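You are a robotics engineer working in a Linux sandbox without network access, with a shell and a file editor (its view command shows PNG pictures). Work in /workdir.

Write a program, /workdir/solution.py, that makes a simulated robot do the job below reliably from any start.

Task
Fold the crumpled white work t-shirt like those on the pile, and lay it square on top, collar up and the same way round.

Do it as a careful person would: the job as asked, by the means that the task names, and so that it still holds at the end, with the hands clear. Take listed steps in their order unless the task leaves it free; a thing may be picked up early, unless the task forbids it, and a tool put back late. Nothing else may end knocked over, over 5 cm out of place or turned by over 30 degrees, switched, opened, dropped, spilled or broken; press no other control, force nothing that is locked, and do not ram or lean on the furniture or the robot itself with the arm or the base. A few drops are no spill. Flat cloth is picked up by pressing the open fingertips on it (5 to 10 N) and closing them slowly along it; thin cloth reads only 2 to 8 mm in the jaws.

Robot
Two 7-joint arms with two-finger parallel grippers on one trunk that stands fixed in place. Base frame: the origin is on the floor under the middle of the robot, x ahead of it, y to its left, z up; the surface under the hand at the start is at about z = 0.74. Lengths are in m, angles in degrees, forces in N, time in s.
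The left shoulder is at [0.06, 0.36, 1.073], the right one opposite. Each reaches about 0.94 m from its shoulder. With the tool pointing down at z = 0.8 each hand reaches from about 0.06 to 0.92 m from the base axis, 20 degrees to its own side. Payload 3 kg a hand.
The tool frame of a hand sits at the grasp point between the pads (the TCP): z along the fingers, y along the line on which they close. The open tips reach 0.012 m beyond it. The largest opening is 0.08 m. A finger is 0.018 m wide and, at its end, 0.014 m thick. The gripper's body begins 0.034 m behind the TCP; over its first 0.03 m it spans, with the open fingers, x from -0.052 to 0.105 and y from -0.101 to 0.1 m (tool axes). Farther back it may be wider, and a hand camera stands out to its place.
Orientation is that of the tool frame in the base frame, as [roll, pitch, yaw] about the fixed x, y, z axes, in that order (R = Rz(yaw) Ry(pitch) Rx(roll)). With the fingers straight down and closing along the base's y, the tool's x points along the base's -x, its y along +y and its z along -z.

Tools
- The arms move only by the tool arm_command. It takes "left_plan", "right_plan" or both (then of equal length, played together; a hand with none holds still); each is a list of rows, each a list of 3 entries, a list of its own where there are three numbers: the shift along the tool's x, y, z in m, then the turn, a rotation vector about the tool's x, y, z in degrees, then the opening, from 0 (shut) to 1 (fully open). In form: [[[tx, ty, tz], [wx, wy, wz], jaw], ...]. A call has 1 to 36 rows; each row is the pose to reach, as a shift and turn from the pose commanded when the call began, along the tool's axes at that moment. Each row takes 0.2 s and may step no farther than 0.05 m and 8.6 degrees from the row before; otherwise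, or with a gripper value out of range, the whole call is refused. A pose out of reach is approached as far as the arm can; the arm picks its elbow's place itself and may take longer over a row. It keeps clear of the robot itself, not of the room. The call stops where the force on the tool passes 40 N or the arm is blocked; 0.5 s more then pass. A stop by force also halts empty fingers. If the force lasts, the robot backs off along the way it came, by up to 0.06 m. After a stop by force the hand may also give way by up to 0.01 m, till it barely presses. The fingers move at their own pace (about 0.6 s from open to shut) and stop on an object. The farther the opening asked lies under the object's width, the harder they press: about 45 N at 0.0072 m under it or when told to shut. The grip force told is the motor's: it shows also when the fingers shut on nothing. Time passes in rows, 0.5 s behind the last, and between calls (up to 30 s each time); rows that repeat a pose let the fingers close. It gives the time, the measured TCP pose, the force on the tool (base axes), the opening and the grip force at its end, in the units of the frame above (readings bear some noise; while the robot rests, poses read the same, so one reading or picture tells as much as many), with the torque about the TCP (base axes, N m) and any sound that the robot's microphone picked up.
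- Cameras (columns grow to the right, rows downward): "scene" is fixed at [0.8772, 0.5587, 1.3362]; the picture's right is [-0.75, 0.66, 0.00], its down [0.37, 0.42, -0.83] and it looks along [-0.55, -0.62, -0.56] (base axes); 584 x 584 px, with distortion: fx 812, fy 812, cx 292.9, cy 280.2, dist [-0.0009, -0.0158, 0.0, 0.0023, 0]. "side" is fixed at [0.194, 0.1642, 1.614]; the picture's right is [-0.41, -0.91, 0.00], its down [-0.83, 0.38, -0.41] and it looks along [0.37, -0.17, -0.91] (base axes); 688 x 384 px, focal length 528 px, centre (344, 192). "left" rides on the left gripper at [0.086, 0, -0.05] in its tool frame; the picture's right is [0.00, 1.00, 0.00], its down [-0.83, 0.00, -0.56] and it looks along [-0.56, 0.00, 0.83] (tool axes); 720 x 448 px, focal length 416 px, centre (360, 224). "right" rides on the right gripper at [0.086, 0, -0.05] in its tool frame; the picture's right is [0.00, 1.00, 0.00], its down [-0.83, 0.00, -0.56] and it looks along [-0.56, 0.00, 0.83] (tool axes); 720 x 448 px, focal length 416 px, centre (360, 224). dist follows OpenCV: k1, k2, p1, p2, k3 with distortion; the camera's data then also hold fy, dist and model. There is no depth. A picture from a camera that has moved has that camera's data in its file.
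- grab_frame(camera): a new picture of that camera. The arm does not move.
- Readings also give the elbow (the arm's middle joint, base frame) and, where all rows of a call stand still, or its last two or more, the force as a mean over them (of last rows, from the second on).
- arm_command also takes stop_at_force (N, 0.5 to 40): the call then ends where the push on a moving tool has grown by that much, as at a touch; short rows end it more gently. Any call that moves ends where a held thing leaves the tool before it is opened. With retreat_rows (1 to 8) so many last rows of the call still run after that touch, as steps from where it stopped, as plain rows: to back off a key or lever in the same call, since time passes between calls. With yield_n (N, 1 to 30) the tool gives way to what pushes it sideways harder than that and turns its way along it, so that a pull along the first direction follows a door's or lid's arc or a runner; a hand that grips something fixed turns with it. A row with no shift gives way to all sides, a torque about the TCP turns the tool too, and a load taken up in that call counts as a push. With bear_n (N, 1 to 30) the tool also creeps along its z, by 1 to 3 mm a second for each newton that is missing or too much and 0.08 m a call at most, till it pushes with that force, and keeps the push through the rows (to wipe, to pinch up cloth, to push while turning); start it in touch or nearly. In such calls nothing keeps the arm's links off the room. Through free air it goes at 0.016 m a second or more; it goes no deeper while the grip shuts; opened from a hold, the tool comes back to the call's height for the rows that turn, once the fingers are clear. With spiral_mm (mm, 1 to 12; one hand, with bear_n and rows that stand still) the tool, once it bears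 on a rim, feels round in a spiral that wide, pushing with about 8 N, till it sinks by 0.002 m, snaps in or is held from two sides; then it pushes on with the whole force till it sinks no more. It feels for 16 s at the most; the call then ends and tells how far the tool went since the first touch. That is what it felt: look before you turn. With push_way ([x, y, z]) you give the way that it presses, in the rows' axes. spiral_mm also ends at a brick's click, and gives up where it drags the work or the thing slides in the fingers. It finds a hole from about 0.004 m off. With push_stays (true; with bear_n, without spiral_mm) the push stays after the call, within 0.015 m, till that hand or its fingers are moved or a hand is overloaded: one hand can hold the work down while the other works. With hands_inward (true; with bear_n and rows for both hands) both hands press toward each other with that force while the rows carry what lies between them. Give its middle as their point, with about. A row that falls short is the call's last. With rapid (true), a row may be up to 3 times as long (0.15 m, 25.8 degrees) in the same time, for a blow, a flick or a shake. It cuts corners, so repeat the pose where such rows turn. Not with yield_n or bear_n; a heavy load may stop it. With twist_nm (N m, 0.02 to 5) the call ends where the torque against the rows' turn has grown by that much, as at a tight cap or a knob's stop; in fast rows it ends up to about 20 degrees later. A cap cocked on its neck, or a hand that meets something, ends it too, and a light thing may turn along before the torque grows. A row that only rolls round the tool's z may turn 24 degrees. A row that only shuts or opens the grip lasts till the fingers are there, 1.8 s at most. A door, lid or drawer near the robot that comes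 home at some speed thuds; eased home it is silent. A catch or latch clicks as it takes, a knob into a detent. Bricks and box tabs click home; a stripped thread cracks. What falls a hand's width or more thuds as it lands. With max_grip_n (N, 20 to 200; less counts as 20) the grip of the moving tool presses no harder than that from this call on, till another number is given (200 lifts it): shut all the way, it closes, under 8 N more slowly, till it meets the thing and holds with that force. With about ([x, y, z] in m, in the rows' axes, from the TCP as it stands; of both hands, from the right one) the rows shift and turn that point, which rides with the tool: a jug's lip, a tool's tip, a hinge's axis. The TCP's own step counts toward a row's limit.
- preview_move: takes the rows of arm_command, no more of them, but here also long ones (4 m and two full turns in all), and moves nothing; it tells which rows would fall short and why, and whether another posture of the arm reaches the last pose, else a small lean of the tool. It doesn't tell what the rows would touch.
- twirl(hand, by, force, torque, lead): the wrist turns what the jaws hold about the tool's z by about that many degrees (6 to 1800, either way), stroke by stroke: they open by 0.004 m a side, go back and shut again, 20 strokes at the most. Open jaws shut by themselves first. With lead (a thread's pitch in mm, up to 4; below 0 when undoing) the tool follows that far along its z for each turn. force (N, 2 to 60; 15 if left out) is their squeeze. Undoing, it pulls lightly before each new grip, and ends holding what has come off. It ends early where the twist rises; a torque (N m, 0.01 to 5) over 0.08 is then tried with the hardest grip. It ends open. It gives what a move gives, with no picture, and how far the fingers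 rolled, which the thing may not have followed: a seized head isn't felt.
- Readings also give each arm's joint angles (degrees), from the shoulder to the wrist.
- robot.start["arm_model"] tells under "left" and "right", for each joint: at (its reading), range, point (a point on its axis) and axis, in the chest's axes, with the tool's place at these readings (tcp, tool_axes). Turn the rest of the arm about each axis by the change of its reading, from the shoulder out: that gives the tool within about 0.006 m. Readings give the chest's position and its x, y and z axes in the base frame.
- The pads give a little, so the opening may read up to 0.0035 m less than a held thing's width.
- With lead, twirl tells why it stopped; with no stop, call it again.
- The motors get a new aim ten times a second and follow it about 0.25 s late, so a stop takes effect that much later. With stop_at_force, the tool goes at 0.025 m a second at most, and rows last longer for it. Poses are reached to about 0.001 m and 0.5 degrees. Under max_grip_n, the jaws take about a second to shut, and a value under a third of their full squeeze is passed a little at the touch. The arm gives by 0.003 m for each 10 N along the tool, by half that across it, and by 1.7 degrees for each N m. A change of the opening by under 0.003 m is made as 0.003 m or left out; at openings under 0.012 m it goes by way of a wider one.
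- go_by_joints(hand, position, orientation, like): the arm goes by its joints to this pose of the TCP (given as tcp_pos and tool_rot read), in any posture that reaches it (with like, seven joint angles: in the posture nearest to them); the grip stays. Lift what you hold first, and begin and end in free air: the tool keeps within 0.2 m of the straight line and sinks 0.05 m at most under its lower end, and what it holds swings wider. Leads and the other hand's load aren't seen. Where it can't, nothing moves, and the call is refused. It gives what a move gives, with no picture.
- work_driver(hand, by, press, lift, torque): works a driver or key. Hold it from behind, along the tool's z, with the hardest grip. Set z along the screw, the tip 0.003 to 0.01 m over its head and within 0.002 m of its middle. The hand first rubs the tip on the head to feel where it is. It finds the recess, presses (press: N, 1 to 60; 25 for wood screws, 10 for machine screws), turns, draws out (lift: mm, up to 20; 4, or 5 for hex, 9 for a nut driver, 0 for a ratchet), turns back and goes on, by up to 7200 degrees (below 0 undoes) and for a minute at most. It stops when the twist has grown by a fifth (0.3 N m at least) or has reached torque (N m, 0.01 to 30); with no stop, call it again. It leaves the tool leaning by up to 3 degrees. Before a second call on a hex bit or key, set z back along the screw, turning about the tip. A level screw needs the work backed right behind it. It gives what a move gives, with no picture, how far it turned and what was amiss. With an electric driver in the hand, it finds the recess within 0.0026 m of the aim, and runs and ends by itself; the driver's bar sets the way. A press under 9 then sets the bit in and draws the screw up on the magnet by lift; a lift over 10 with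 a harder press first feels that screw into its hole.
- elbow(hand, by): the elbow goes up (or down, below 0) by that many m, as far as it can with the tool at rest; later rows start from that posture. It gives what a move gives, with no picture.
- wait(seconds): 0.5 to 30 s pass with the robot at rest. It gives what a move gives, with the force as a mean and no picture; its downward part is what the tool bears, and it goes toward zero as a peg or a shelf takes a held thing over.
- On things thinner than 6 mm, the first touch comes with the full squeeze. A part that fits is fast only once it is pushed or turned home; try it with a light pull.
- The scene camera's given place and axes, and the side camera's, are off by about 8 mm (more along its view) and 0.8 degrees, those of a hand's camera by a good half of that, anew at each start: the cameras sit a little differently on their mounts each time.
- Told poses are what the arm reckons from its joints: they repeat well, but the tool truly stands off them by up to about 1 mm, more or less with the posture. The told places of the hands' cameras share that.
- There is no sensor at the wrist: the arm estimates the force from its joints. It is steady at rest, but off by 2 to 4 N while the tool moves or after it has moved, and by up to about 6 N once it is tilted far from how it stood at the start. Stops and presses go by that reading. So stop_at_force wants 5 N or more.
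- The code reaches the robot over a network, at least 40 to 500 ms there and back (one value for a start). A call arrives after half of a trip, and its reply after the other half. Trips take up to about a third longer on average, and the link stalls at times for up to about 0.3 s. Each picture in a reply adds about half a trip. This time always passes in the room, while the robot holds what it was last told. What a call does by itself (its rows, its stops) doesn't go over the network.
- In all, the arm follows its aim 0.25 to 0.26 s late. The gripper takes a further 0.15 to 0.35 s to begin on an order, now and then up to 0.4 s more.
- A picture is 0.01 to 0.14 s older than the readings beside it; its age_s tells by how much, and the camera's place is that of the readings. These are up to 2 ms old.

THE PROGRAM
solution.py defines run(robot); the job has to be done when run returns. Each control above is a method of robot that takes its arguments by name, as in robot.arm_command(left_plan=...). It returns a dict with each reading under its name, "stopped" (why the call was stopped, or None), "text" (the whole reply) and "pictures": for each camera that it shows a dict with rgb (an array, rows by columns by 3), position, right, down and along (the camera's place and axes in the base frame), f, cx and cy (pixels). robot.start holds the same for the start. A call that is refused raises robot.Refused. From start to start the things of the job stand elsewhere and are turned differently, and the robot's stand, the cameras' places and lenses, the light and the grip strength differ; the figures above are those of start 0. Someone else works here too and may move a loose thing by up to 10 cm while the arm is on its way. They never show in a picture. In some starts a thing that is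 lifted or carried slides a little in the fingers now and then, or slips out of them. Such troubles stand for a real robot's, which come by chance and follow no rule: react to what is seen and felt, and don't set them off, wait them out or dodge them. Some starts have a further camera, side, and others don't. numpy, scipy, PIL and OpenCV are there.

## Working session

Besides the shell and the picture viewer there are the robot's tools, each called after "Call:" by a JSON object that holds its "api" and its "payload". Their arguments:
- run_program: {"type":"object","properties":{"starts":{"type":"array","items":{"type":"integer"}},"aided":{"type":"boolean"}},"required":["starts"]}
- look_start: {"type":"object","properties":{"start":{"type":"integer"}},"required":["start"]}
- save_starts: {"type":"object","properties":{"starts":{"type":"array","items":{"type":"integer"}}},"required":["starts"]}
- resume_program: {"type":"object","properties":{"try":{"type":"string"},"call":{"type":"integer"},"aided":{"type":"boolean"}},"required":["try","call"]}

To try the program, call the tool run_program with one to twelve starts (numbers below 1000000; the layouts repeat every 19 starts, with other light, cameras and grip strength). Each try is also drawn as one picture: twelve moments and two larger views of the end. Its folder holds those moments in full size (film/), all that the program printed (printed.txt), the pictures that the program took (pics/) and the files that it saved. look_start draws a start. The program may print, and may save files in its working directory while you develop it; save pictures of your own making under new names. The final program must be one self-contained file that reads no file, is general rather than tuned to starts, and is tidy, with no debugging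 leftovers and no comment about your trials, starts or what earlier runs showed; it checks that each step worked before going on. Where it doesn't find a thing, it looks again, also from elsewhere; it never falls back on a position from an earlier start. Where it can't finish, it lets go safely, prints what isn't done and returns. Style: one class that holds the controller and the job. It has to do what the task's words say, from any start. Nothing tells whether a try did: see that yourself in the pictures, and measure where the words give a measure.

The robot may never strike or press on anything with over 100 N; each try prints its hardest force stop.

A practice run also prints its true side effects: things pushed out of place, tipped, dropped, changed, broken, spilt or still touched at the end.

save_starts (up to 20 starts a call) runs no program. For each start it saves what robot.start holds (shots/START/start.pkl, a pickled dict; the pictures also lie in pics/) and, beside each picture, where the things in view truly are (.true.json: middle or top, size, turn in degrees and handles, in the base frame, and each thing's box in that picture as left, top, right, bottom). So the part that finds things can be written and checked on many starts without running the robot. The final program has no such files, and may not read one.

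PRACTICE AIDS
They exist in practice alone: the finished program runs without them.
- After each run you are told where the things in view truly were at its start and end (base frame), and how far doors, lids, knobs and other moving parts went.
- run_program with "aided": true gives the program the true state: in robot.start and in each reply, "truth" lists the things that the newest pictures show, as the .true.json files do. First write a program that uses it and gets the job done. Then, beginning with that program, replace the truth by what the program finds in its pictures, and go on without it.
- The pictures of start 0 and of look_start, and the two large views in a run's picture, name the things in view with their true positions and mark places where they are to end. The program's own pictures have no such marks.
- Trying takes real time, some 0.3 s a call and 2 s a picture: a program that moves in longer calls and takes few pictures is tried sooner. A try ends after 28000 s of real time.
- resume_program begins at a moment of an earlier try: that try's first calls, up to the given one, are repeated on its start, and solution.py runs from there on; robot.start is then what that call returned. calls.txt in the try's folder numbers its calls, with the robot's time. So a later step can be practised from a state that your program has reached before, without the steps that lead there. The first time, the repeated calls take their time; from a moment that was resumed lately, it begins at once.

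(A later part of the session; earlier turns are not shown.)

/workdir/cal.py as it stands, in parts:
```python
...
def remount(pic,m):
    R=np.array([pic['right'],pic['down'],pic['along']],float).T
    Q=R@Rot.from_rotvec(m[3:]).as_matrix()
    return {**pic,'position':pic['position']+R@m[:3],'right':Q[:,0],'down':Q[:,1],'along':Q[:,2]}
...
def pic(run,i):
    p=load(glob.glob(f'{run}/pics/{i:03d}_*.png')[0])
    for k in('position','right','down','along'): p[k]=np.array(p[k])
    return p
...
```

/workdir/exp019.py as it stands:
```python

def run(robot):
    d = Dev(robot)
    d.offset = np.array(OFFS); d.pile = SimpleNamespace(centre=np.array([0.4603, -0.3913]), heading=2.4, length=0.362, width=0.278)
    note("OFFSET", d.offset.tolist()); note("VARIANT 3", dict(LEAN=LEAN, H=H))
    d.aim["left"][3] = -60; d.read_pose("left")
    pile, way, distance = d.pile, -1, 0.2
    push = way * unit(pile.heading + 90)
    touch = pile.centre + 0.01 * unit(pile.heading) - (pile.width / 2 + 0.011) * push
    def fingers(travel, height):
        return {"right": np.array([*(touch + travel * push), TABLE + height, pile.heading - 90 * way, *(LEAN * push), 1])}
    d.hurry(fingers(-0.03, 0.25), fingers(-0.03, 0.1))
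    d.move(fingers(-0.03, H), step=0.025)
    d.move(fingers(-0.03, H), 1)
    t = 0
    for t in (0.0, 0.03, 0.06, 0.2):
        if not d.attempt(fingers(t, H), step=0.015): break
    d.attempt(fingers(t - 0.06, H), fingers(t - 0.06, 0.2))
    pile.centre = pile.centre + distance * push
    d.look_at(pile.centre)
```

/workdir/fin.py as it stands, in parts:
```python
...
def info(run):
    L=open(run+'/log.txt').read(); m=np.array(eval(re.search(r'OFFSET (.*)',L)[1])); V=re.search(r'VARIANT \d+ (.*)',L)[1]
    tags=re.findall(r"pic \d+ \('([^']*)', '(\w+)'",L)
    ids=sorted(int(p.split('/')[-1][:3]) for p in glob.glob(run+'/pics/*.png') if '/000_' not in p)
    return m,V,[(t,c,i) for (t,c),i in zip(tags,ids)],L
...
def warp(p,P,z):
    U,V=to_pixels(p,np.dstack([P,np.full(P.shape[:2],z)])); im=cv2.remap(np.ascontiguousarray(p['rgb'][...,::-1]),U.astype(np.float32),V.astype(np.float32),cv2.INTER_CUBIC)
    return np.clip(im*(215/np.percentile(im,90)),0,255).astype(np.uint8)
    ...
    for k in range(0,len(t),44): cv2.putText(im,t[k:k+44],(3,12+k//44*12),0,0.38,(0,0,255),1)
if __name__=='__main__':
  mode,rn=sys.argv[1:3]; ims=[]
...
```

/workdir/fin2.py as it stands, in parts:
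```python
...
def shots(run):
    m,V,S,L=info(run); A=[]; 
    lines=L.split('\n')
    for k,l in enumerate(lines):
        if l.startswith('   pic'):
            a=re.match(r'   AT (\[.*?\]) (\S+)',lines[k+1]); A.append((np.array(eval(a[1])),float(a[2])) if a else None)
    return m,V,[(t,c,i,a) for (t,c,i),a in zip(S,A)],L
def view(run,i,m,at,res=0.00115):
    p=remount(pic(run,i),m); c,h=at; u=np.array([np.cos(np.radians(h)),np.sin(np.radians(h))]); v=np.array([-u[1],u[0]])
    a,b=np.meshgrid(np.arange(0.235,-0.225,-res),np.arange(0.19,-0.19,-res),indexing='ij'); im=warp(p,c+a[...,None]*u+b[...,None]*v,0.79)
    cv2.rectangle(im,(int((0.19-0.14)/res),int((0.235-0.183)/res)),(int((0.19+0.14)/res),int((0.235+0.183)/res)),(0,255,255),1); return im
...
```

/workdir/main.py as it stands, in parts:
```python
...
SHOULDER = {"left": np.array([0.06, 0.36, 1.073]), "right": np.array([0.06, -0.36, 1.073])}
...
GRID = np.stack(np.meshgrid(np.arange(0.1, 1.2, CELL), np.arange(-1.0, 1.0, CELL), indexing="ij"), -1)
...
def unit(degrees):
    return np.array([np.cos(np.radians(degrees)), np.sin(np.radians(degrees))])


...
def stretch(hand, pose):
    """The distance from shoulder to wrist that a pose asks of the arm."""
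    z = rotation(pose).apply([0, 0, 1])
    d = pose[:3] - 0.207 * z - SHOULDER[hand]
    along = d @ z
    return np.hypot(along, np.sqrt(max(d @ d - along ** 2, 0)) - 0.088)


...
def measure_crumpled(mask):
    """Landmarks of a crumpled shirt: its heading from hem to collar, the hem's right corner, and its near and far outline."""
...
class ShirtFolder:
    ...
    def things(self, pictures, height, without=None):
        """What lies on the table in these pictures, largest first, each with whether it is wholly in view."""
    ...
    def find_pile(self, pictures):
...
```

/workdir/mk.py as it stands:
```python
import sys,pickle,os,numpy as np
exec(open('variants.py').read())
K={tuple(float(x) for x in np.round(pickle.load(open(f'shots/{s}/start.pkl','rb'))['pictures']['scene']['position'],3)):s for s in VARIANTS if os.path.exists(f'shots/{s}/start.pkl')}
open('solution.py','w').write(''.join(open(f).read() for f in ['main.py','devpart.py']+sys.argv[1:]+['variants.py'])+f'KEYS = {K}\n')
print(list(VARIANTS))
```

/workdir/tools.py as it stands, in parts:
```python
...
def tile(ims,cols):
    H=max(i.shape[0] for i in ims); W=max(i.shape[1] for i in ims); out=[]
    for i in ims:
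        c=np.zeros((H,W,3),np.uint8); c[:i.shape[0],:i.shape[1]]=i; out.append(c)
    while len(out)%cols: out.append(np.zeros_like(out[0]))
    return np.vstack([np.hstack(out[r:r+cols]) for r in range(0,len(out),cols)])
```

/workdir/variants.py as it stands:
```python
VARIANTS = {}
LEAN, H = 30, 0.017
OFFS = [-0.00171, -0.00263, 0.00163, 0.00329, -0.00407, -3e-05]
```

```bash
cd /workdir; cat runs/019_start3/log.txt | sed 's/| l [^|]*//' | cut -c1-300; ls runs | tail -3
```

```text
OFFSET [-0.00171, -0.00263, 0.00163, 0.00329, -0.00407, -3e-05]
VARIANT 3 {'LEAN': 30, 'H': 0.017}
[99.8] run<<module>   | r [0.4604, -0.2086, 0.839] F=[-0.9, 0.6, 1.8] w=0.0799 g=0.0 q=[23, 13, 5, 140, -39, 48, -33]
[101.2] run<<module>   | r [0.4623, -0.2117, 0.7572] F=[-2.0, 1.4, 2.4] w=0.0799 g=0.0 q=[26, 26, 0, 136, -45, 40, -25]
[102.2] run<<module>   | r [0.4631, -0.2108, 0.7575] F=[-1.8, 1.0, 1.7] w=0.0799 g=0.1 q=[26, 26, 0, 136, -45, 40, -25]
[103.3] run<<module>   | r [0.4638, -0.2401, 0.757] F=[-2.6, 5.7, 1.1] w=0.0799 g=0.0 q=[25, 26, -2, 139, -48, 38, -26]
[104.7] run<<module>   | r [0.4651, -0.2709, 0.7573] F=[-1.9, 5.7, 0.8] w=0.0799 g=0.1 q=[23, 25, -4, 141, -51, 35, -26]
[105.8] run<<module>   | r [0.4663, -0.3014, 0.7566] F=[-1.5, 4.6, 1.3] w=0.0799 g=0.1 q=[21, 24, -7, 142, -54, 33, -27]
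[108.0] run<<module> FAIL stopped in row 9 (right hand): the force on the tool passed its limit  | r [0.4707, -0.3936, 0.757] F=[-1.2, 1.5, 1.4] w=0.0799 g=0.1 q=[15, 24, -14, 144, -64, 27, -30]
[109.8] run<<module>   | r [0.4704, -0.3822, 0.9402] F=[-1.0, 2.0, 0.1] w=0.0799 g=0.0 q=[15, -8, -9, 150, -43, 49, -55]
[111.8] look_at<run   | r [0.4199, -0.5926, 1.3386] F=[-1.6, -0.1, 0.5] w=0.0799 g=0.1 q=[-5, -5, -20, 82, -12, 122, -30]
   pic 1 ('look_at<run', 'right', np.float64(111.8))
   AT [0.4687, -0.5911] 2.4
018_start7
018_start9
019_start3
```

View /workdir/runs/019_start3/film.png

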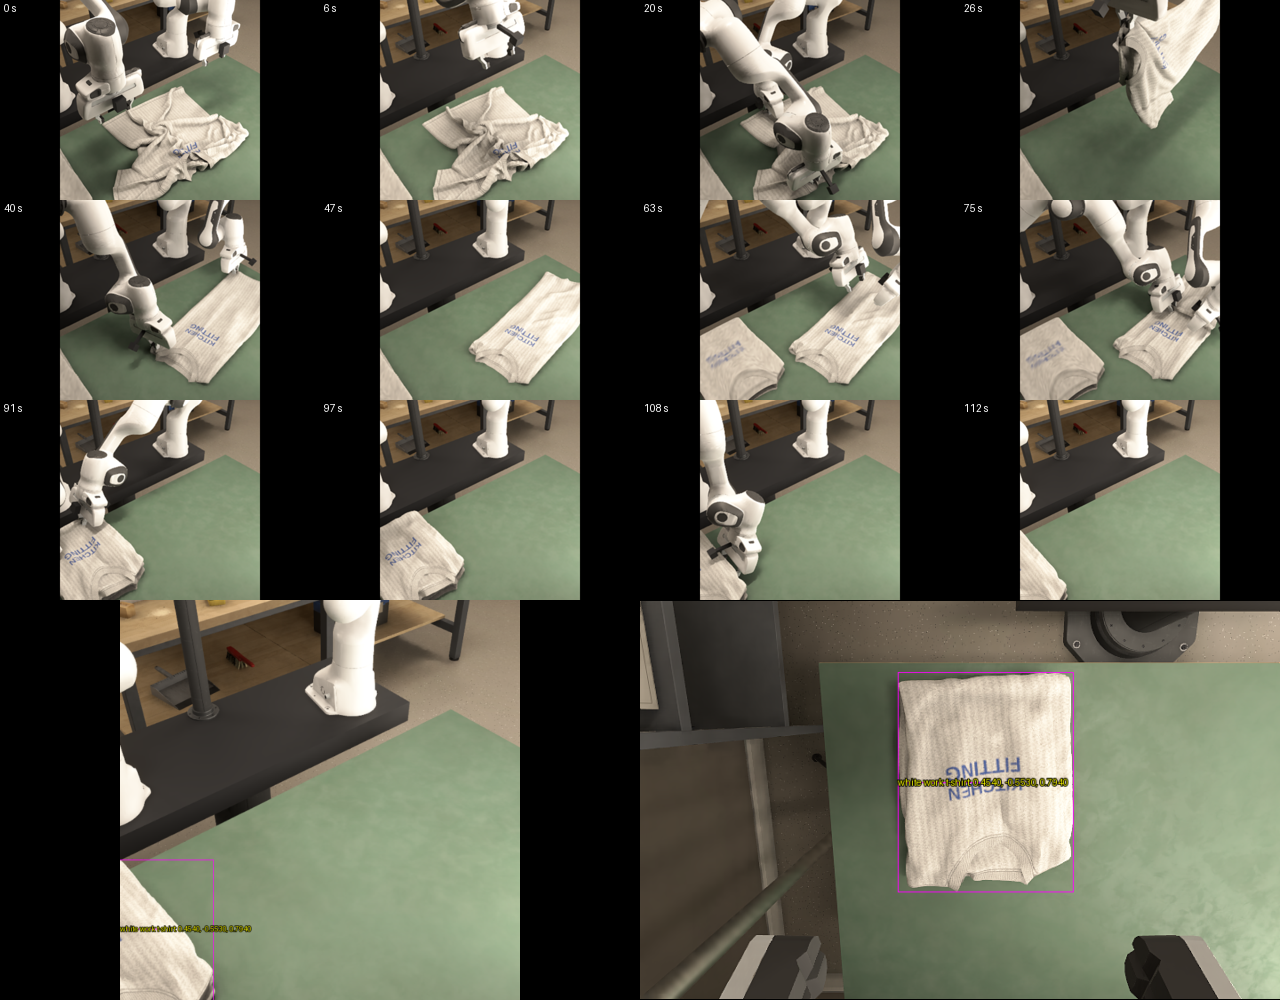

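```bash
cd /workdir; sed -i 's/for t in (0.0, 0.03, 0.06, 0.2):/for t in STOPS:/; s/fingers(t, H), step=0.015/fingers(t, H), step=STEP/' exp019.py; sed -i 's/^LEAN, H = .*/LEAN, H, STEP, STOPS = 15, 0.018, 0.015, (0.0, 0.2)/' variants.py; python mk.py exp019.py
```

```text
[]
```

Call:
{"api": "resume_program", "payload": {"try": "018_start3", "call": 38}}

```text
start 3: the program ran to its end; ended at 110 s after 8 calls; force stops 0; side effects: none; picture: runs/020_start3/film.png
truly, at the start (base frame, m): white work t-shirt middle [0.567, -0.074, 0.752], its own corners (two of the hem, then the upper outer ends) [[0.334, 0.163, 0.742], [0.31, -0.261, 0.742], [0.669, -0.391, 0.757], [0.717, 0.173, 0.741]], the middle of its top edge [0.719, -0.096, 0.745], 55% lying open; folded white t-shirt middle [0.469, -0.594, 0.769], turned -89.0 degrees; folded white t-shirt middle [0.486, -0.589, 0.749], turned -91.0 degrees
truly, at the end (base frame, m): white work t-shirt middle [0.456, -0.599, 0.794], its own corners (two of the hem, then the upper outer ends) [[0.576, -0.511, 0.788], [0.549, -0.64, 0.788], [0.562, -0.594, 0.787], [0.53, -0.507, 0.803]], the middle of its top edge [0.645, -0.597, 0.784], 29% lying open
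```

```bash
cd /workdir; cat runs/020_start3/log.txt | sed 's/| l [^|]*//' | cut -c1-300
```

```text
OFFSET [-0.00171, -0.00263, 0.00163, 0.00329, -0.00407, -3e-05]
VARIANT 3 {'LEAN': 15, 'H': 0.018}
[99.6] run<<module>   | r [0.4612, -0.2089, 0.8392] F=[-2.2, 0.5, 0.8] w=0.0799 g=0.0 q=[23, 10, 0, 146, -26, 33, -46]
[101.0] run<<module>   | r [0.4622, -0.2108, 0.7585] F=[-2.0, 0.4, 0.8] w=0.0799 g=0.0 q=[27, 24, -6, 143, -33, 22, -39]
[101.9] run<<module>   | r [0.4626, -0.2113, 0.758] F=[-1.1, 1.0, 0.5] w=0.0799 g=0.1 q=[27, 24, -6, 143, -33, 22, -39]
[102.9] run<<module>   | r [0.4643, -0.2401, 0.7582] F=[-2.4, 5.1, 0.0] w=0.0799 g=0.0 q=[25, 23, -8, 144, -34, 20, -41]
[106.3] run<<module>   | r [0.4718, -0.4418, 0.7567] F=[-2.1, 4.5, 0.7] w=0.0799 g=0.1 q=[7, 24, -19, 147, -45, 10, -58]
[108.3] run<<module>   | r [0.4704, -0.3806, 0.9402] F=[-1.1, 1.9, 0.0] w=0.0799 g=0.2 q=[11, -10, -10, 152, -26, 41, -71]
[109.9] look_at<run   | r [0.4204, -0.5918, 1.3397] F=[-0.8, 1.2, 0.2] w=0.0799 g=0.0 q=[-7, -5, -18, 82, -12, 122, -30]
   pic 1 ('look_at<run', 'right', np.float64(109.9))
   AT [0.4687, -0.5911] 2.4
```

```bash
cd /workdir; python - <<'E'
from fin2 import *
ims=[]
for run,tag in (('runs/018_start3','look_at<do_job'),('runs/019_start3','look_at'),('runs/020_start3','look_at')):
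    m,V,S,L=shots(run); S=[s for s in S if tag in s[0]]
    import glob
    i=S[-1][2] if '018' in run else max(int(p.split('/')[-1][:3]) for p in glob.glob(run+'/pics/*_right.png'))
    ims.append(view(run,i,m,S[-1][3],0.001))
cv2.imwrite('v/o.jpg',tools.tile(ims,3),[1,88])
E
ls runs/020_start3/pics
```

```text
062_right.json
062_right.png
```

View /workdir/v/o.jpg

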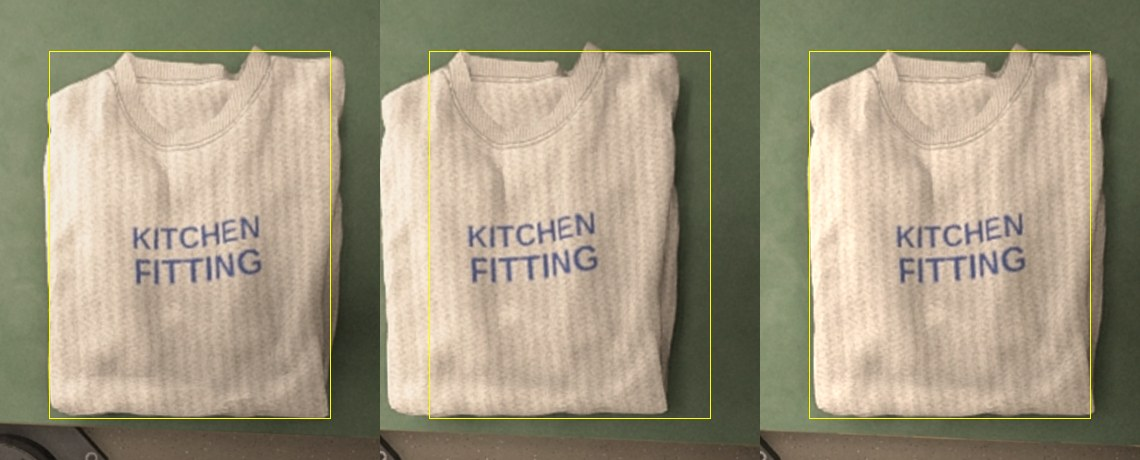

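```bash
cd /workdir; python fin.py s 018; for s in 0 1 2 3 4 5 6 7 11 12 13; do echo $s $(grep -E "STRIP" runs/018_start$s/log.txt) $(grep "pinch<grip_across" runs/018_start$s/log.txt | tail -1 | grep -oE "w=[0-9.]+ g=[0-9.]+") $(grep "lay_on_pile<do_job" runs/018_start$s/log.txt | sed -n 3p | grep -oE "w=[0-9.]+"); done
```

```text
0 STRIP [0.5793, 0.1918] 102.1 0.244 0.694 w=0.0072 g=23.8 w=0.0053 g=45.2 w=0.0068 w=0.0051
1 STRIP [0.581, 0.2682] 101.0 0.254 0.696 w=0.0065 g=13.9 w=0.0065 g=16.3
2 STRIP [0.5889, 0.2227] 101.5 0.251 0.697 w=0.008 g=17.3 w=0.0065 g=21.3
3 STRIP [0.5939, 0.1763] 101.6 0.271 0.698 w=0.007 g=15.5 w=0.0067 g=13.3 w=0.0065 w=0.006
4 STRIP [0.588, 0.205] 101.3 0.257 0.702 w=0.0081 g=18.9 w=0.0076 g=7.6 w=0.0073 w=0.007
5 STRIP [0.5897, 0.1825] 100.9 0.249 0.677 w=0.0079 g=31.2 w=0.0062 g=21.2 w=0.0065 w=0.005
6 STRIP [0.596, 0.1792] 101.6 0.266 0.697 w=0.0085 g=19.5 w=0.0075 g=20.4 w=0.0075 w=0.0068
7 STRIP [0.5937, 0.2875] 101.0 0.265 0.697 w=0.0068 g=31.7 w=0.0072 g=25.7 w=0.0065 w=0.0068
11 STRIP [0.5891, 0.1793] 100.9 0.258 0.702 w=0.0085 g=21.0 w=0.0065 g=18.0 w=0.0075 w=0.005
12 STRIP [0.5854, 0.1614] 104.0 0.266 0.673 w=0.0062 g=20.0 w=0.0081 g=19.0 w=0.0061 w=0.0074
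13 STRIP [0.5862, 0.184] 102.8 0.259 0.703 w=0.008 g=14.2 w=0.007 g=14.2 w=0.0067 w=0.0067
```

View /workdir/v/o.jpg

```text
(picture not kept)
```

```bash
cd /workdir; for f in exp007.py exp008.py exp009.py exp012.py exp014.py exp016.py exp017.py; do echo "== $f $(wc -l < $f)"; grep -nE "def |\"\"\"|#" $f | cut -c1-170 | head -14; done; ls runs | sed 's/_.*//' | uniq -c | tr '\n' ' '; ls dev
```

```text
== exp007.py 88
3:def frame(b):
11:def up(b, dz, hands=HANDS):
14:def look(b):
20:def z_lay(b, V):
25:    def both(d, h, s, dh=0.015, lean=0):
39:def pair(c, th, h, span, jaw=np.nan, splay=8, most=70, turn=0, tip=0):
43:def carry(b, V, pile):
60:    def over(x, h, tip=0):
81:def run(robot):
== exp008.py 155
3:def frame(b):
11:def up(b, dz, hands=HANDS):
14:def look(b, yl=0.33, yr=-0.05, x=0.46):
20:def z_lay(b, V, pile):
32:    def both(d, h, s, e=0, dh=0.015, lean=0):
48:def pair(c, th, h, span, jaw=np.nan, most=70, turn=0):
49:    """hands across the way th + 90"""
53:def rect(P, near):
57:def tuck(b, V, beta):
74:def pile_look(b, pile, first=True):
80:def smooth(t):
83:def alpha(b, V, pile, c, th, span):
95:def side(b, V, pile, th):
105:    def two(c, th, h, jaw=np.nan, most=70):
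== exp009.py 146
3:def frame(b):
11:def up(b, dz, hands=HANDS):
14:def look(b, yl=0.33, yr=-0.05, x=0.46):
21:def strip_place(V, pile):
29:def z_lay(b, V, pile):
41:    def both(d, h, s, e=0, dh=0.015, lean=0):
57:def pair(c, phi, h, span, jaw=np.nan, most=70, splay=0, tip=0):
58:    """hands across the heading phi"""
62:def elbows(b, hands=HANDS):
69:def rect(P, near):
73:def find_cross(b, V, beta):
83:def smooth(t):
86:def trail(H, L=0.35, mu=0.5):
87:    """how far behind the hands the collar drags"""
== exp012.py 170
3:def frame(b):
11:def up(b, dz, hands=HANDS):
14:def look(b, yl=0.33, yr=-0.05, x=0.46):
21:def strip_place(V, pile):
29:def z_lay(b, V, pile):
48:    def both(d, h, s, e=0, dh=0.015, lean=0):
64:def pair(c, phi, h, span, jaw=np.nan, most=70, splay=0, tip=0):
65:    """hands across the heading phi"""
69:def elbows(b, hands=HANDS):
76:def rect(P, near):
80:def find_cross(b, V, beta):
91:def deep_pinch(b, poses, V):
102:def hang(V, pile, span, s, most):
103:    """hands for a length s still hanging over the pile"""
== exp014.py 122
5:    def has_moved(self, mask, cameras): return False
6:    def lay_in_z(self):
10:        def line(out, height, span, bulge=0, sag=0.015, lean=0, ax=0):
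32:    def abreast(self, centre, heading, height, span, jaw=KEEP, most=70, roll=0):
37:    def over_pile(self, span, hanging, most_lean):
56:    def grip_across(self, strip):
62:    def clear(self):
65:    def lay_on_pile(self, strip, span):
88:    def by_shoulders(self, strip, span):
110:        def over(d, h, most=70): return self.abreast(near + d * a, pile.heading + 180, h, span, most=most)
116:    def survey(self):
== exp016.py 112
3:def prof(*v): return list(v)[::-1]
25:    def has_moved(self, mask, cameras): return False
26:    def survey(self):
33:    def grip_across(self, strip):
39:    def on_table(self, s, span, L):
49:    def lay_on_pile(self, strip, span):
69:    def result(self, name):
72:    def beside(self, side, x, y, z, lean=0, jaw=1.0, yaw=None):
73:        """The lower end of the fingers' face at (x, y out, z); lean > 0: tips inward."""
82:    def pat(self, side, x, y, lean, z=0.783):
88:    def plough(self, side, x0, x1, y, lean):
93:    def nip(self, side, x, y, force, jaw, lift, inward):
103:    def wipe(self, side, x, y0, y1, z):
108:    def do_job(self):
== exp017.py 58
2:def pose_of(position, turn, yaw):
11:    def has_moved(self, mask, cameras): return False
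12:    def survey(self):
19:    def grip_across(self, strip):
23:    def over_pile(self, span, hanging, log=False):
49:    def lay_on_pile(self, strip, span):
      1 002       3 003       8 004       8 005       1 006      12 007      12 008      12 009      12 010      12 011      12 012      12 013      12 015      12 016      12 017      12 018       1 019       1 020 a.txt
b.txt
m_012_start19.npy
m_012_start20.npy
m_012_start21.npy
m_012_start22.npy
m_012_start23.npy
m_012_start25.npy
m_012_start26.npy
m_012_start27.npy
m_012_start28.npy
m_012_start31.npy
m_012_start32.npy
m_012_start33.npy
main_013.py
main_017.py
```

```bash
cd /workdir; cat exp017.py | cut -c1-220; cat runs/018_start9/log.txt | sed 's/| l [^|]*//' | grep -vE "AT |has_moved" | cut -c1-200 | tail -32
```

```text
def pose_of(position, turn, yaw):
    z = turn.apply([0, 0, 1])
    pose = np.array([*position, yaw, *(z[:2] / max(np.hypot(*z[:2]), 1e-9) * np.degrees(np.arccos(np.clip(-z[2], -1, 1)))), KEEP])
    pose[3] -= (rotation(pose).inv() * turn).as_rotvec(degrees=True)[2]
    return pose

class Exp(Dev):
    SPAN = 0.13; RL = 0; RR = 0; P0 = 0; PMAX = 70; ROLL = 1.0; TW = 0.0; GAIN = 1.0; OFF = 0.0; SIDE = 0.0; STROKES = 1
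    SPLAY = {"left": 24, "right": 24}
    def has_moved(self, mask, cameras): return False
    def survey(self):
        shirt = ShirtFolder.survey(self)
        key = tuple(np.round(self.robot.start["pictures"]["scene"]["position"], 3))
        V = VARIANTS[KEYS[key]]; self.__dict__.update(V)
        note("VARIANT", KEYS[key], V); note("OFFSET", self.offset.round(5).tolist()); note("PILE", self.pile); note("SHIRT", GRID[shirt.mask].mean(0).round(3), shirt.heading)
        return shirt

    def grip_across(self, strip):
        if not self.pinch(self.abreast(strip.centre, strip.heading, 0.024, self.SPAN, 1.0, 25), strip.mask): raise Unfinished("no grip")
        return strip, self.SPAN

    def over_pile(self, span, hanging, log=False):
        pile = self.pile
        frame = Rot.from_euler("z", pile.heading, degrees=True)
        free = min(hanging, 0.34)
        low = np.clip(1 - hanging / 0.2, 0, 1)
        foot = np.array([self.OVERHANG - pile.length / 2 + free * 1.02 - min(0.03, 0.6 * hanging), self.SIDE * free / 0.34,
                         0.06 + 0.012 * max(0, 1 - hanging / 0.03) + hanging])
        most = np.interp(hanging, (0, 0.04, 0.12), (28, 35, self.PMAX))
        for k in range(int(self.P0 * (1 - low)), 200):
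            pitch = min(k, most); extra = (k - pitch) / 2
            roll = min(extra, 35) * self.ROLL * (1 - low); twist = min(extra, 35) * (self.TW * (1 - low) + low)
            shift = free * np.sin(np.radians(self.GAIN * (roll + 0.5 * twist * (1 - low)))) + 0.004 * max(0, extra - 35)
            poses = {}
            for hand, side in zip(HANDS, (1, -1)):
                splay = self.SPLAY[hand] + (self.RL if side > 0 else self.RR) * (1 - low) + side * twist * (1 if side > 0 else 1 - low)
                for p in np.arange(pitch, -40, -2.0):
                    turn = frame * Rot.from_euler("x", -roll, degrees=True) * Rot.from_euler("zxy", [-90 * side, -side * splay, -p], degrees=True) * DOWN
                    ridge = side * span / 2 * np.r_[0, unit(-roll)]
                    place = np.r_[pile.centre, TABLE] + frame.apply(foot + [0, shift, -free * (1 - np.cos(np.radians(roll)))] + ridge
                                                                    - 0.015 * (1 - low) * np.array([np.sin(np.radians(pitch)), 0, 1 - np.cos(np.radians(pitch))]))
                    poses[hand] = pose_of(place, turn, pile.heading - 90 * side)
                    if side > 0 or (stretch(hand, poses[hand]) > 0.27 and place[0] - 0.207 * turn.apply([0, 0, 1])[0] > 0.3): break
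            if stretch("left", poses["left"]) < 0.708: break
        if log: note("HANGING %.2f pitch %d/%d roll %d twist %d shift %.3f" % (hanging, pitch, p, roll, twist, shift))
        return poses

    def lay_on_pile(self, strip, span):
        top, span = 0.45, span + self.TAUT
        self.move(*[self.abreast(strip.centre, strip.heading, height, span) for height in (0.08, top)], step=0.035)
        turning = [self.abreast(strip.centre + (np.array([0.6, -0.1]) - strip.centre) * part, strip.heading + (self.pile.heading + 180 - strip.heading) * part, top, span) for part in (0.25, 0.5, 0.75, 1)]
        self.move(*turning, self.over_pile(span, self.LEAF + 0.025, 1), 4, step=0.035)
        self.picture("scene")
        self.move(*[self.over_pile(span, hanging, 1) for hanging in np.linspace(0.35, 0, 8)], step=0.03)
        self.let_go(away={"left": (0.02, 0.04), "right": (0.02, 0)})
        self.hurry({"left": pose_at("left", (0.45, -0.05), 0.3, -90), "right": pose_at("right", (0.45, self.pile.centre[1] - 0.05), 0.3, 60)})
Dev = Exp
   pic 5 ('look_at<look_at_crumpled', 'right', np.float64(23.6))
[27.0] look_at<look_at_crumpled   | r [0.6224, 0.0405, 1.16] F=[2.7, -1.3, -2.8] w=0.0797 g=0.1 q=[18, 9, 20, 104, -20, 40, -131]
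   pic 6 ('look_at<look_at_crumpled', 'right', np.float64(27.0))
[30.1] pinch<bring_into_reach   | r [0.8123, -0.1088, 0.8914] F=[0.5, 0.2, -1.8] w=0.0435 g=0.1 q=[10, 58, 16, 57, -15, 64, -161]
[33.1] pinch<bring_into_reach   | r [0.8123, -0.1098, 0.7591] F=[1.2, 0.5, -2.7] w=0.0435 g=0.0 q=[11, 72, 15, 51, -17, 56, -161]
[41.5] pinch<bring_into_reach   | r [0.8138, -0.108, 0.7548] F=[-1.8, 2.3, 6.8] w=0.0032 g=13.8 q=[11, 74, 15, 49, -17, 56, -161]
[43.5] bring_into_reach<grip_side   | r [0.7656, -0.1755, 0.7629] F=[1.6, 1.5, -1.3] w=0.0032 g=12.6 q=[3, 58, 15, 77, -18, 47, -162]
[46.2] let_go<bring_into_reach   | r [0.7656, -0.1752, 0.8523] F=[1.5, 1.6, -2.7] w=0.032 g=0.0 q=[1, 49, 18, 80, -16, 54, -162]
[48.8] look_at<look_at_crumpled   | r [0.4356, -0.0303, 1.3392] F=[1.7, 2.0, -0.5] w=0.08 g=0.1 q=[14, -8, 19, 88, 14, 99, 36]
   pic 8 ('look_at<look_at_crumpled', 'right', np.float64(48.8))
[52.0] look_at<look_at_crumpled   | r [0.6324, 0.026, 1.1609] F=[1.1, 1.0, -1.0] w=0.08 g=0.1 q=[18, 9, 18, 104, -19, 40, -133]
   pic 9 ('look_at<look_at_crumpled', 'right', np.float64(52.0))
[55.1] pinch<bring_into_reach   | r [0.8408, -0.0951, 0.8907] F=[3.0, -0.5, -1.5] w=0.0442 g=0.0 q=[10, 59, 16, 58, -17, 51, -161]
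[58.1] pinch<bring_into_reach   | r [0.8401, -0.0967, 0.7594] F=[1.5, 1.8, -1.9] w=0.0442 g=0.1 q=[11, 74, 14, 51, -18, 44, -161]
[61.5] pinch<bring_into_reach   | r [0.8441, -0.0956, 0.7564] F=[1.7, -0.6, 6.7] w=0.0032 g=20.3 q=[12, 76, 14, 46, -18, 46, -161]
[64.1] bring_into_reach<grip_side   | r [0.7555, -0.2173, 0.7637] F=[2.7, 1.2, -1.4] w=0.0032 g=20.2 q=[-1, 54, 16, 84, -18, 44, -165]
[66.0] let_go<bring_into_reach   | r [0.7555, -0.218, 0.8527] F=[1.6, 0.5, -3.0] w=0.0323 g=0.0 q=[-3, 45, 18, 87, -17, 51, -165]
[68.6] look_at<look_at_crumpled   | r [0.4465, -0.0418, 1.3407] F=[1.7, 1.6, -2.6] w=0.08 g=0.1 q=[11, -6, 21, 86, 14, 101, 35]
   pic 11 ('look_at<look_at_crumpled', 'right', np.float64(68.6))
[71.8] look_at<look_at_crumpled   | r [0.6431, 0.0087, 1.1596] F=[3.7, 1.2, -1.8] w=0.08 g=0.1 q=[14, 9, 20, 104, -18, 40, -135]
   pic 12 ('look_at<look_at_crumpled', 'right', np.float64(71.8))
)
         ~~~~~~~~~~~~~~~~~^^
  File "solution.py", line 596, in do_job
    self.grip_side(self.survey())
    ~~~~~~~~~~~~~~^^^^^^^^^^^^^^^
  File "solution.py", line 463, in grip_side
    shirt = self.bring_into_reach(shirt)
  File "solution.py", line 458, in bring_into_reach
    raise Unfinished("the shirt's shoulder is out of reach")
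<run_path>.Unfinished: the shirt's shoulder is out of reach
```

```bash
cd /workdir; cat > lm.py <<'E'
import sys,re,numpy as np,cv2,tools,importlib
from fin import *
import main as M
def replay(run):
    m,V,S,L=info(run); S=[s for s in S if 'look_at<survey' in s[0] or 'look_at_crumpled' in s[0]]
    b=M.ShirtFolder.__new__(M.ShirtFolder); b.table=np.zeros(M.GRID.shape[:2],bool); b.pile=None
    P=[remount(pic(run,i),m) for t,c,i in S]
    b.find_pile(P[:2]); out=[]
    for ps in [P[:3]]+[P[k:k+2] for k in range(3,len(P)-1,2)]:
        out.append((b.things(ps,0.005,without=b.pile)[0][0],ps))
    return out
def draw(mask,ps,res=0.002):
    s=M.measure_crumpled(mask); c=M.GRID[mask].mean(0)
    a,b=np.meshgrid(np.arange(0.35,-0.33,-res),np.arange(0.42,-0.42,-res),indexing='ij'); im=warp(ps[-1],c+np.dstack([a,b]),0.745)
    px=lambda p:(int((0.42-(p[1]-c[1]))/res),int((0.35-(p[0]-c[0]))/res))
    for p,col in((s.shoulder(0,0),(0,255,255)),(s.shoulder(.048,.012),(0,0,255)),(s.hem(.129,.017),(255,0,0))): cv2.circle(im,px(p),3,col,-1)
    cv2.putText(im,f'{s.heading} d={np.linalg.norm(s.shoulder(.048,.02)-M.SHOULDER["right"][:2]):.3f}',(3,12),0,0.45,(0,0,255),1)
    return im
if __name__=='__main__':
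    ims=[draw(*x) for r in sys.argv[1:] for x in replay('runs/'+r)]
    cv2.imwrite('v/o.jpg',tools.tile(ims,3),[1,88])
E
python lm.py 018_start9 018_start12 018_start5; grep -c bring_into_reach runs/018*/log.txt | tr '\n' ' '
```

```text
runs/018_start0/log.txt:0 runs/018_start1/log.txt:0 runs/018_start11/log.txt:0 runs/018_start12/log.txt:0 runs/018_start13/log.txt:0 runs/018_start2/log.txt:0 runs/018_start3/log.txt:0 runs/018_start4/log.txt:0 runs/018_start5/log.txt:0 runs/018_start6/log.txt:0 runs/018_start7/log.txt:0 runs/018_start9/log.txt:17 
```

View /workdir/v/o.jpg

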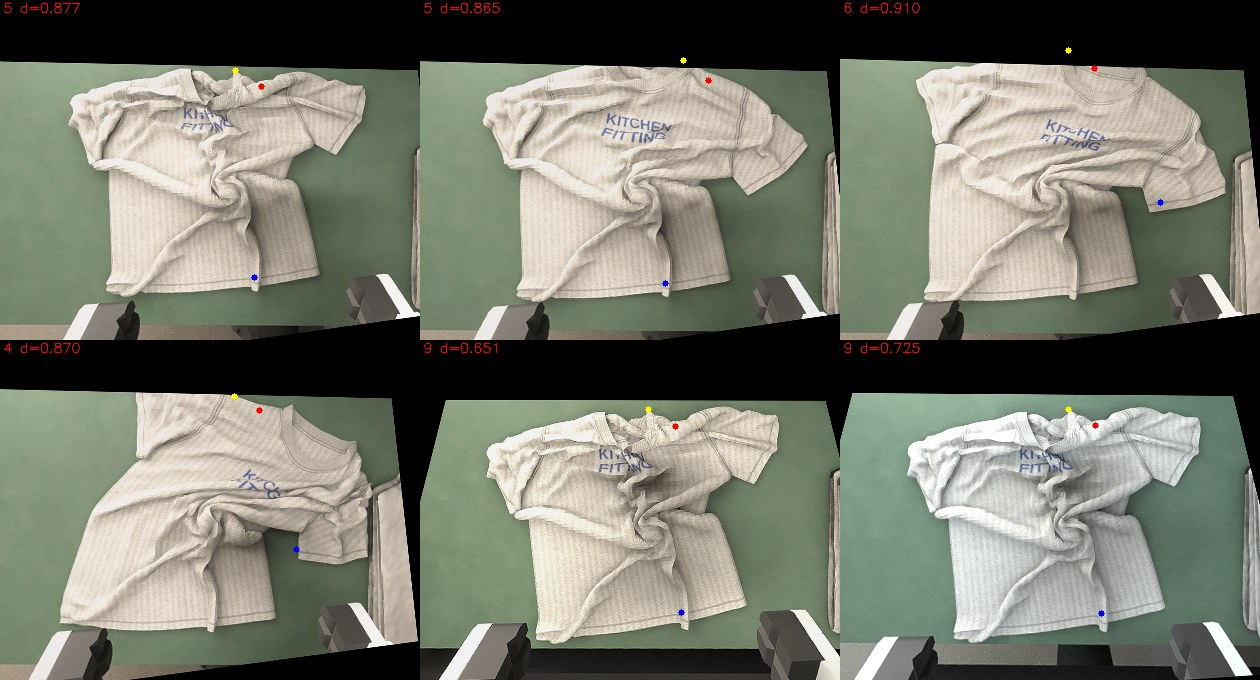

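```bash
cd /workdir; python - <<'E'
from main import *
u=unit(27)
for lean in (30,35,38,40,42,45,50):
    print(lean,[round(max(r for r in np.arange(0.7,1,0.001) if stretch('right',np.array([*(SHOULDER['right'][:2]+r*u),0.756,207,*(lean*u),1]))<s),3) for s in (0.705,0.71,0.714)], 'body clearance', round(0.014+0.034*np.cos(np.radians(lean))-0.052*np.sin(np.radians(lean)),3), round(0.014+0.034*np.cos(np.radians(lean))-0.032*np.sin(np.radians(lean)),3))
E
grep "pinch<grip_side" runs/018_start{12,5,3,1,7,4}/log.txt | grep -E "w=0.00" | cut -c1-330; sed -n 1,12p runs/018_start12/log.txt | cut -c1-50;  grep "lay_in_z" runs/018_start{12,5}/log.txt | sed -E 's/q=\[[^]]*\]//g' | cut -c1-260
```

```text
30 [np.float64(0.86), np.float64(0.866), np.float64(0.87)] body clearance 0.017 0.027
35 [np.float64(0.867), np.float64(0.872), np.float64(0.876)] body clearance 0.012 0.023
38 [np.float64(0.87), np.float64(0.875), np.float64(0.879)] body clearance 0.009 0.021
40 [np.float64(0.871), np.float64(0.877), np.float64(0.881)] body clearance 0.007 0.019
42 [np.float64(0.873), np.float64(0.878), np.float64(0.882)] body clearance 0.004 0.018
45 [np.float64(0.874), np.float64(0.879), np.float64(0.883)] body clearance 0.001 0.015
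50 [np.float64(0.873), np.float64(0.879), np.float64(0.883)] body clearance -0.004 0.011
runs/018_start12/log.txt:[23.6] pinch<grip_side   | l [0.2883, -0.1065, 0.7566] F=[0.0, 2.1, 7.1] w=0.0038 g=12.6 q=[38, 34, 21, 129, -33, 22, 6] | r [0.6621, -0.0928, 0.7596] F=[0.8, -0.9, 6.7] w=0.0075 g=22.5 q=[13, 46, 11, 99, -14, 35, -157]
runs/018_start5/log.txt:[22.6] pinch<grip_side   | l [0.3281, -0.0172, 0.756] F=[-1.3, -0.1, 8.2] w=0.0044 g=12.2 q=[41, 27, 10, 141, -21, 13, -11] | r [0.7034, -0.0073, 0.7585] F=[-0.1, -0.9, 6.8] w=0.0046 g=41.7 q=[14, 60, 20, 75, -23, 48, -149]
runs/018_start3/log.txt:[20.1] pinch<grip_side   | l [0.3195, -0.1297, 0.7557] F=[0.5, 0.1, 5.6] w=0.0036 g=10.3 q=[49, 35, 11, 123, -17, 23, -20] | r [0.705, -0.1961, 0.7574] F=[-2.5, 1.4, 7.0] w=0.0043 g=28.4 q=[7, 47, 8, 97, -9, 36, -156]
runs/018_start1/log.txt:[19.3] pinch<grip_side   | l [0.4242, -0.0333, 0.7561] F=[1.0, -0.9, 7.3] w=0.0035 g=17.7 q=[33, 33, 12, 127, -19, 21, -32] | r [0.8052, -0.0986, 0.7575] F=[0.2, 1.7, 7.7] w=0.0041 g=26.9 q=[9, 74, 21, 48, -23, 60, -151]
runs/018_start7/log.txt:[20.5] pinch<grip_side   | l [0.4104, -0.0055, 0.7563] F=[0.2, 1.0, 7.3] w=0.0042 g=10.3 q=[31, 31, 12, 133, -20, 18, -27] | r [0.7932, -0.0396, 0.7589] F=[-0.3, -0.6, 7.2] w=0.0042 g=43.1 q=[15, 73, 17, 50, -20, 54, -152]
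runs/018_start4/log.txt:[21.7] pinch<grip_side   | l [0.3118, -0.1059, 0.7564] F=[-0.9, 0.5, 6.2] w=0.0042 g=4.9 q=[47, 33, 12, 129, -20, 20, -9] | r [0.6899, -0.1222, 0.7597] F=[-1.2, 0.1, 6.7] w=0.0045 g=19.4 q=[13, 48, 9, 96, -11, 37, -158]
[1.7] look_at<survey   | l [0.4983, 0.6205, 1.1906
   pic 1 ('look_at<survey', 'right', np.float64(1.
[4.2] look_at<survey   | l [0.5025, 0.6182, 1.1902
   pic 2 ('look_at<survey', 'right', np.float64(4.
[8.0] look_at<survey   | l [0.4989, 0.6213, 1.1893
   pic 3 ('look_at<survey', 'right', np.float64(8.
PILE [0.419, -0.543] 0.0 0.362 0.282
VARIANT 12 {'SPAN': 0.115, 'SPLAY_IN_AIR': 12}
OFFSET [-0.00062, -0.00031, 0.00049, 0.00234, 0.00
SHIRT [ 0.484 -0.002] 9
[12.4] pinch<grip_side   | l [0.2895, -0.1063, 0.8
   pic 4 ('has_moved<pinch', 'right', np.float64(1
runs/018_start12/log.txt:[28.7] lay_in_z<do_job   | l [0.4922, 0.391, 1.3024] F=[0.9, -2.7, -1.6] w=0.0038 g=13.0  | r [0.6079, -0.1576, 1.2867] F=[-0.7, 3.2, -1.8] w=0.007 g=20.9 
runs/018_start12/log.txt:[31.8] lay_in_z<do_job  stopped in row 4 (left hand): the force on the tool changed by as much | l [0.4819, 0.4364, 1.3047] F=[3.6, -8.3, -1.9] w=0.0034 g=35.0  | r [0.6067, -0.1501, 1.2897] F=[-0.9, 6.1, -1.5] w=0.0068 g=19.1 
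runs/018_start12/log.txt:[34.5] lay_in_z<do_job   | l [0.4358, 0.411, 1.3046] F=[1.1, -4.3, -0.5] w=0.0034 g=34.9  | r [0.5592, -0.1699, 1.291] F=[-2.1, 5.9, -0.7] w=0.0068 g=19.6 
runs/018_start12/log.txt:[36.0] lay_in_z<do_job   | l [0.4028, 0.404, 1.3052] F=[3.2, -3.3, -1.4] w=0.0034 g=34.8  | r [0.5258, -0.1754, 1.289] F=[-1.6, 4.6, 0.4] w=0.0068 g=19.9 
runs/018_start12/log.txt:[42.5] lay_in_z<do_job   | l [0.4274, 0.4084, 0.7676] F=[2.6, -3.1, 1.4] w=0.0032 g=34.9  | r [0.5525, -0.1649, 0.77] F=[1.5, 4.9, 1.9] w=0.0068 g=20.4 
runs/018_start12/log.txt:[47.0] let_go<lay_in_z   | l [0.426, 0.4096, 0.8575] F=[2.5, 1.0, 0.4] w=0.0322 g=0.0  | r [0.5514, -0.1698, 0.856] F=[-0.2, 0.1, 1.0] w=0.0317 g=0.0 
runs/018_start5/log.txt:[27.5] lay_in_z<do_job   | l [0.4917, 0.3949, 1.3019] F=[-1.0, -2.1, -0.6] w=0.004 g=11.1  | r [0.6081, -0.154, 1.2864] F=[-1.1, -0.3, -1.0] w=0.0046 g=42.0 
runs/018_start5/log.txt:[31.6] lay_in_z<do_job  stopped in row 4 (left hand): the force on the tool changed by as much | l [0.477, 0.4635, 1.3053] F=[1.4, -8.0, -0.8] w=0.0028 g=42.8  | r [0.6073, -0.148, 1.2897] F=[-1.2, 5.1, 0.5] w=0.0046 g=42.1 
runs/018_start5/log.txt:[34.2] lay_in_z<do_job   | l [0.4311, 0.4405, 1.3049] F=[1.3, -4.9, 0.8] w=0.0028 g=41.8  | r [0.5594, -0.1649, 1.2909] F=[-1.5, 3.4, 0.0] w=0.0046 g=41.8 
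runs/018_start5/log.txt:[35.7] lay_in_z<do_job   | l [0.397, 0.4336, 1.3046] F=[0.9, -5.1, -0.7] w=0.0028 g=42.4  | r [0.5251, -0.171, 1.2882] F=[-1.5, 3.3, -0.1] w=0.0046 g=42.3 
runs/018_start5/log.txt:[42.2] lay_in_z<do_job   | l [0.4216, 0.437, 0.7686] F=[1.1, -3.9, 0.5] w=0.0028 g=42.3  | r [0.5514, -0.1628, 0.7693] F=[0.0, 2.8, -0.6] w=0.0046 g=41.6 
runs/018_start5/log.txt:[44.0] let_go<lay_in_z   | l [0.4209, 0.4381, 0.8575] F=[0.7, 0.3, -0.7] w=0.0317 g=0.1  | r [0.5513, -0.165, 0.8587] F=[-0.7, -0.5, -0.3] w=0.0316 g=0.3 
```

```bash
cd /workdir; python - <<'E'
import glob,re,numpy as np
for run in sorted(glob.glob('runs/01[35678]_*')):
    try: L=open(run+'/log.txt').read().split('\n')
    except: continue
    g=[l for l in L if 'pinch<grip_side' in l and 'w=0.00' in l]; t=[l for l in L if 'lay_in_z' in l]; s=[l for l in L if l.startswith('STRIP')]
    if not g or len(t)<2: continue
    wg=np.array(re.findall(r'w=([\d.]+) g=([\d.]+)',g[-1]),float)
    P=[np.array(eval(x)) for x in re.findall(r'\| [lr] (\[.*?\])',t[1])]
    print(run[5:], (wg[:,0]*1000).round(1), wg[:,1].round(), (1000*(wg[:,0]+6e-5*wg[:,1])).round(1), round(np.linalg.norm((P[0]-P[1])[:2]),3), s[0].split(']')[1] if s else '')
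E
```

```text
013_start38 [3.5 4.6] [40. 40.] [5.9 7. ] 0.606  100.1 0.277 0.686
013_start39 [3.  4.5] [10. 39.] [3.6 6.9] 0.632  99.0 0.291 0.69
013_start41 [4.7 4.3] [27. 27.] [6.3 5.9] 0.623  101.4 0.264 0.698
013_start42 [3.8 4.3] [ 7. 28.] [4.2 6. ] 0.63  104.7 0.264 0.668
013_start44 [2.7 3.6] [40. 40.] [5.1 6. ] 0.633  101.2 0.283 0.712
013_start45 [3.4 3.7] [35. 35.] [5.5 5.8] 0.632  100.5 0.259 0.714
013_start46 [3.2 4.3] [42. 42.] [5.7 6.8] 0.63  101.4 0.268 0.677
013_start48 [3.7 6.5] [ 7. 10.] [4.1 7.1] 0.631  102.7 0.279 0.691
013_start50 [3.3 5.1] [19. 44.] [4.5 7.7] 0.598  101.4 0.268 0.686
013_start52 [3.6 4.2] [35. 35.] [5.7 6.3] 0.633  97.7 0.279 0.699
015_start100 [4.2 4.1] [42. 41.] [6.7 6.6] 0.613  101.0 0.266 0.695
015_start106 [3.6 4.3] [41. 41.] [6.1 6.8] 0.63  111.9 0.298 0.704
015_start119 [4.3 6.2] [ 8. 12.] [4.8 7. ] 0.606  103.1 0.256 0.676
015_start157 [4.4 6.2] [10. 20.] [5.  7.4] 0.6  102.1 0.259 0.677
015_start176 [3.6 5.1] [40. 39.] [6.  7.5] 0.592  102.3 0.277 0.677
015_start195 [3.6 5.1] [36. 35.] [5.7 7.2] 0.622  102.5 0.269 0.673
015_start214 [4.1 4.5] [10. 28.] [4.7 6.2] 0.63  101.4 0.278 0.695
015_start62 [3.8 4.9] [ 8. 21.] [4.3 6.2] 0.631  101.5 0.296 0.705
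015_start68 [3.2 4. ] [40. 41.] [5.6 6.5] 0.63  112.4 0.289 0.689
015_start81 [3.2 4.6] [ 5. 37.] [3.5 6.8] 0.633  101.1 0.274 0.677
015_start87 [4.2 4.3] [10. 30.] [4.8 6.1] 0.631  111.7 0.28 0.695
016_start100 [3.4 4.6] [14. 42.] [4.2 7.1] 0.62  100.6 0.299 0.694
016_start106 [3.6 4. ] [40. 42.] [6.  6.5] 0.622  102.4 0.283 0.696
016_start119 [4.6 6.4] [ 7. 12.] [5.  7.1] 0.606  103.2 0.251 0.661
016_start138 [4.3 4.5] [12. 34.] [5.  6.5] 0.618  101.1 0.284 0.685
016_start157 [4.4 4.8] [ 9. 38.] [4.9 7.1] 0.608  103.0 0.257 0.676
016_start176 [3.9 6.9] [40. 21.] [6.3 8.2] 0.597  101.0 0.283 0.68
016_start195 [4.4 4.4] [10. 35.] [5.  6.5] 0.621  100.8 0.285 0.69
016_start214 [4.1 4.6] [29. 28.] [5.8 6.3] 0.63  100.2 0.266 0.701
016_start62 [3.8 6.5] [21.  7.] [5.  6.9] 0.624  100.9 0.28 0.701
016_start68 [4.2 4.4] [15. 41.] [5.1 6.9] 0.628  99.5 0.289 0.696
016_start81 [3.8 4.6] [ 9. 37.] [4.3 6.8] 0.618  102.2 0.289 0.69
016_start87 [3.9 4. ] [31. 30.] [5.7 5.8] 0.633  100.6 0.279 0.708
017_start0 [3.5 4.8] [13. 13.] [4.3 5.6] 0.633  100.5 0.293 0.693
017_start1 [3.2 4.3] [27. 27.] [4.8 5.9] 0.631  101.3 0.278 0.691
017_start10 [3.8 4.9] [24. 24.] [5.3 6.3] 0.631  101.1 0.286 0.702
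017_start11 [3.7 4. ] [26. 34.] [5.2 6. ] 0.63  103.3 0.275 0.694
017_start14 [4.1 4.2] [31. 31.] [5.9 6. ] 0.621  100.9 0.286 0.697
017_start15 [4.2 4.2] [12. 35.] [4.9 6.3] 0.629  100.7 0.267 0.684
017_start16 [3.4 6.3] [43. 21.] [6.  7.5] 0.599  100.7 0.275 0.687
017_start18 [3.3 4.4] [12. 40.] [4.  6.8] 0.631  102.1 0.293 0.702
017_start3 [3.8 4.3] [10. 29.] [4.4 6. ] 0.632  102.0 0.275 0.689
017_start4 [3.6 7.6] [ 5. 11.] [3.9 8.3] 0.632  101.6 0.302 0.692
017_start6 [3.1 3.7] [ 6. 30.] [3.5 5.5] 0.634  99.1 0.276 0.709
018_start0 [4.  4.2] [12. 45.] [4.7 6.9] 0.63  102.1 0.244 0.694
018_start1 [3.5 4.1] [18. 27.] [4.6 5.7] 0.632  101.0 0.254 0.696
018_start11 [3.7 4.3] [25. 34.] [5.2 6.3] 0.628  100.9 0.258 0.702
018_start12 [3.8 7.5] [13. 22.] [4.6 8.8] 0.6  104.0 0.266 0.673
018_start13 [2.6 4.5] [26. 26.] [4.2 6.1] 0.627  102.8 0.259 0.703
018_start2 [3.5 4.5] [29. 29.] [5.3 6.2] 0.631  101.5 0.251 0.697
018_start3 [3.6 4.3] [10. 28.] [4.2 6. ] 0.632  101.6 0.271 0.698
018_start4 [4.2 4.5] [ 5. 19.] [4.5 5.7] 0.632  101.3 0.257 0.702
018_start5 [4.4 4.6] [12. 42.] [5.1 7.1] 0.625  100.9 0.249 0.677
018_start6 [2.4 4.4] [30. 30.] [4.2 6.2] 0.632  101.6 0.266 0.697
018_start7 [4.2 4.2] [10. 43.] [4.8 6.8] 0.631  101.0 0.265 0.697
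```

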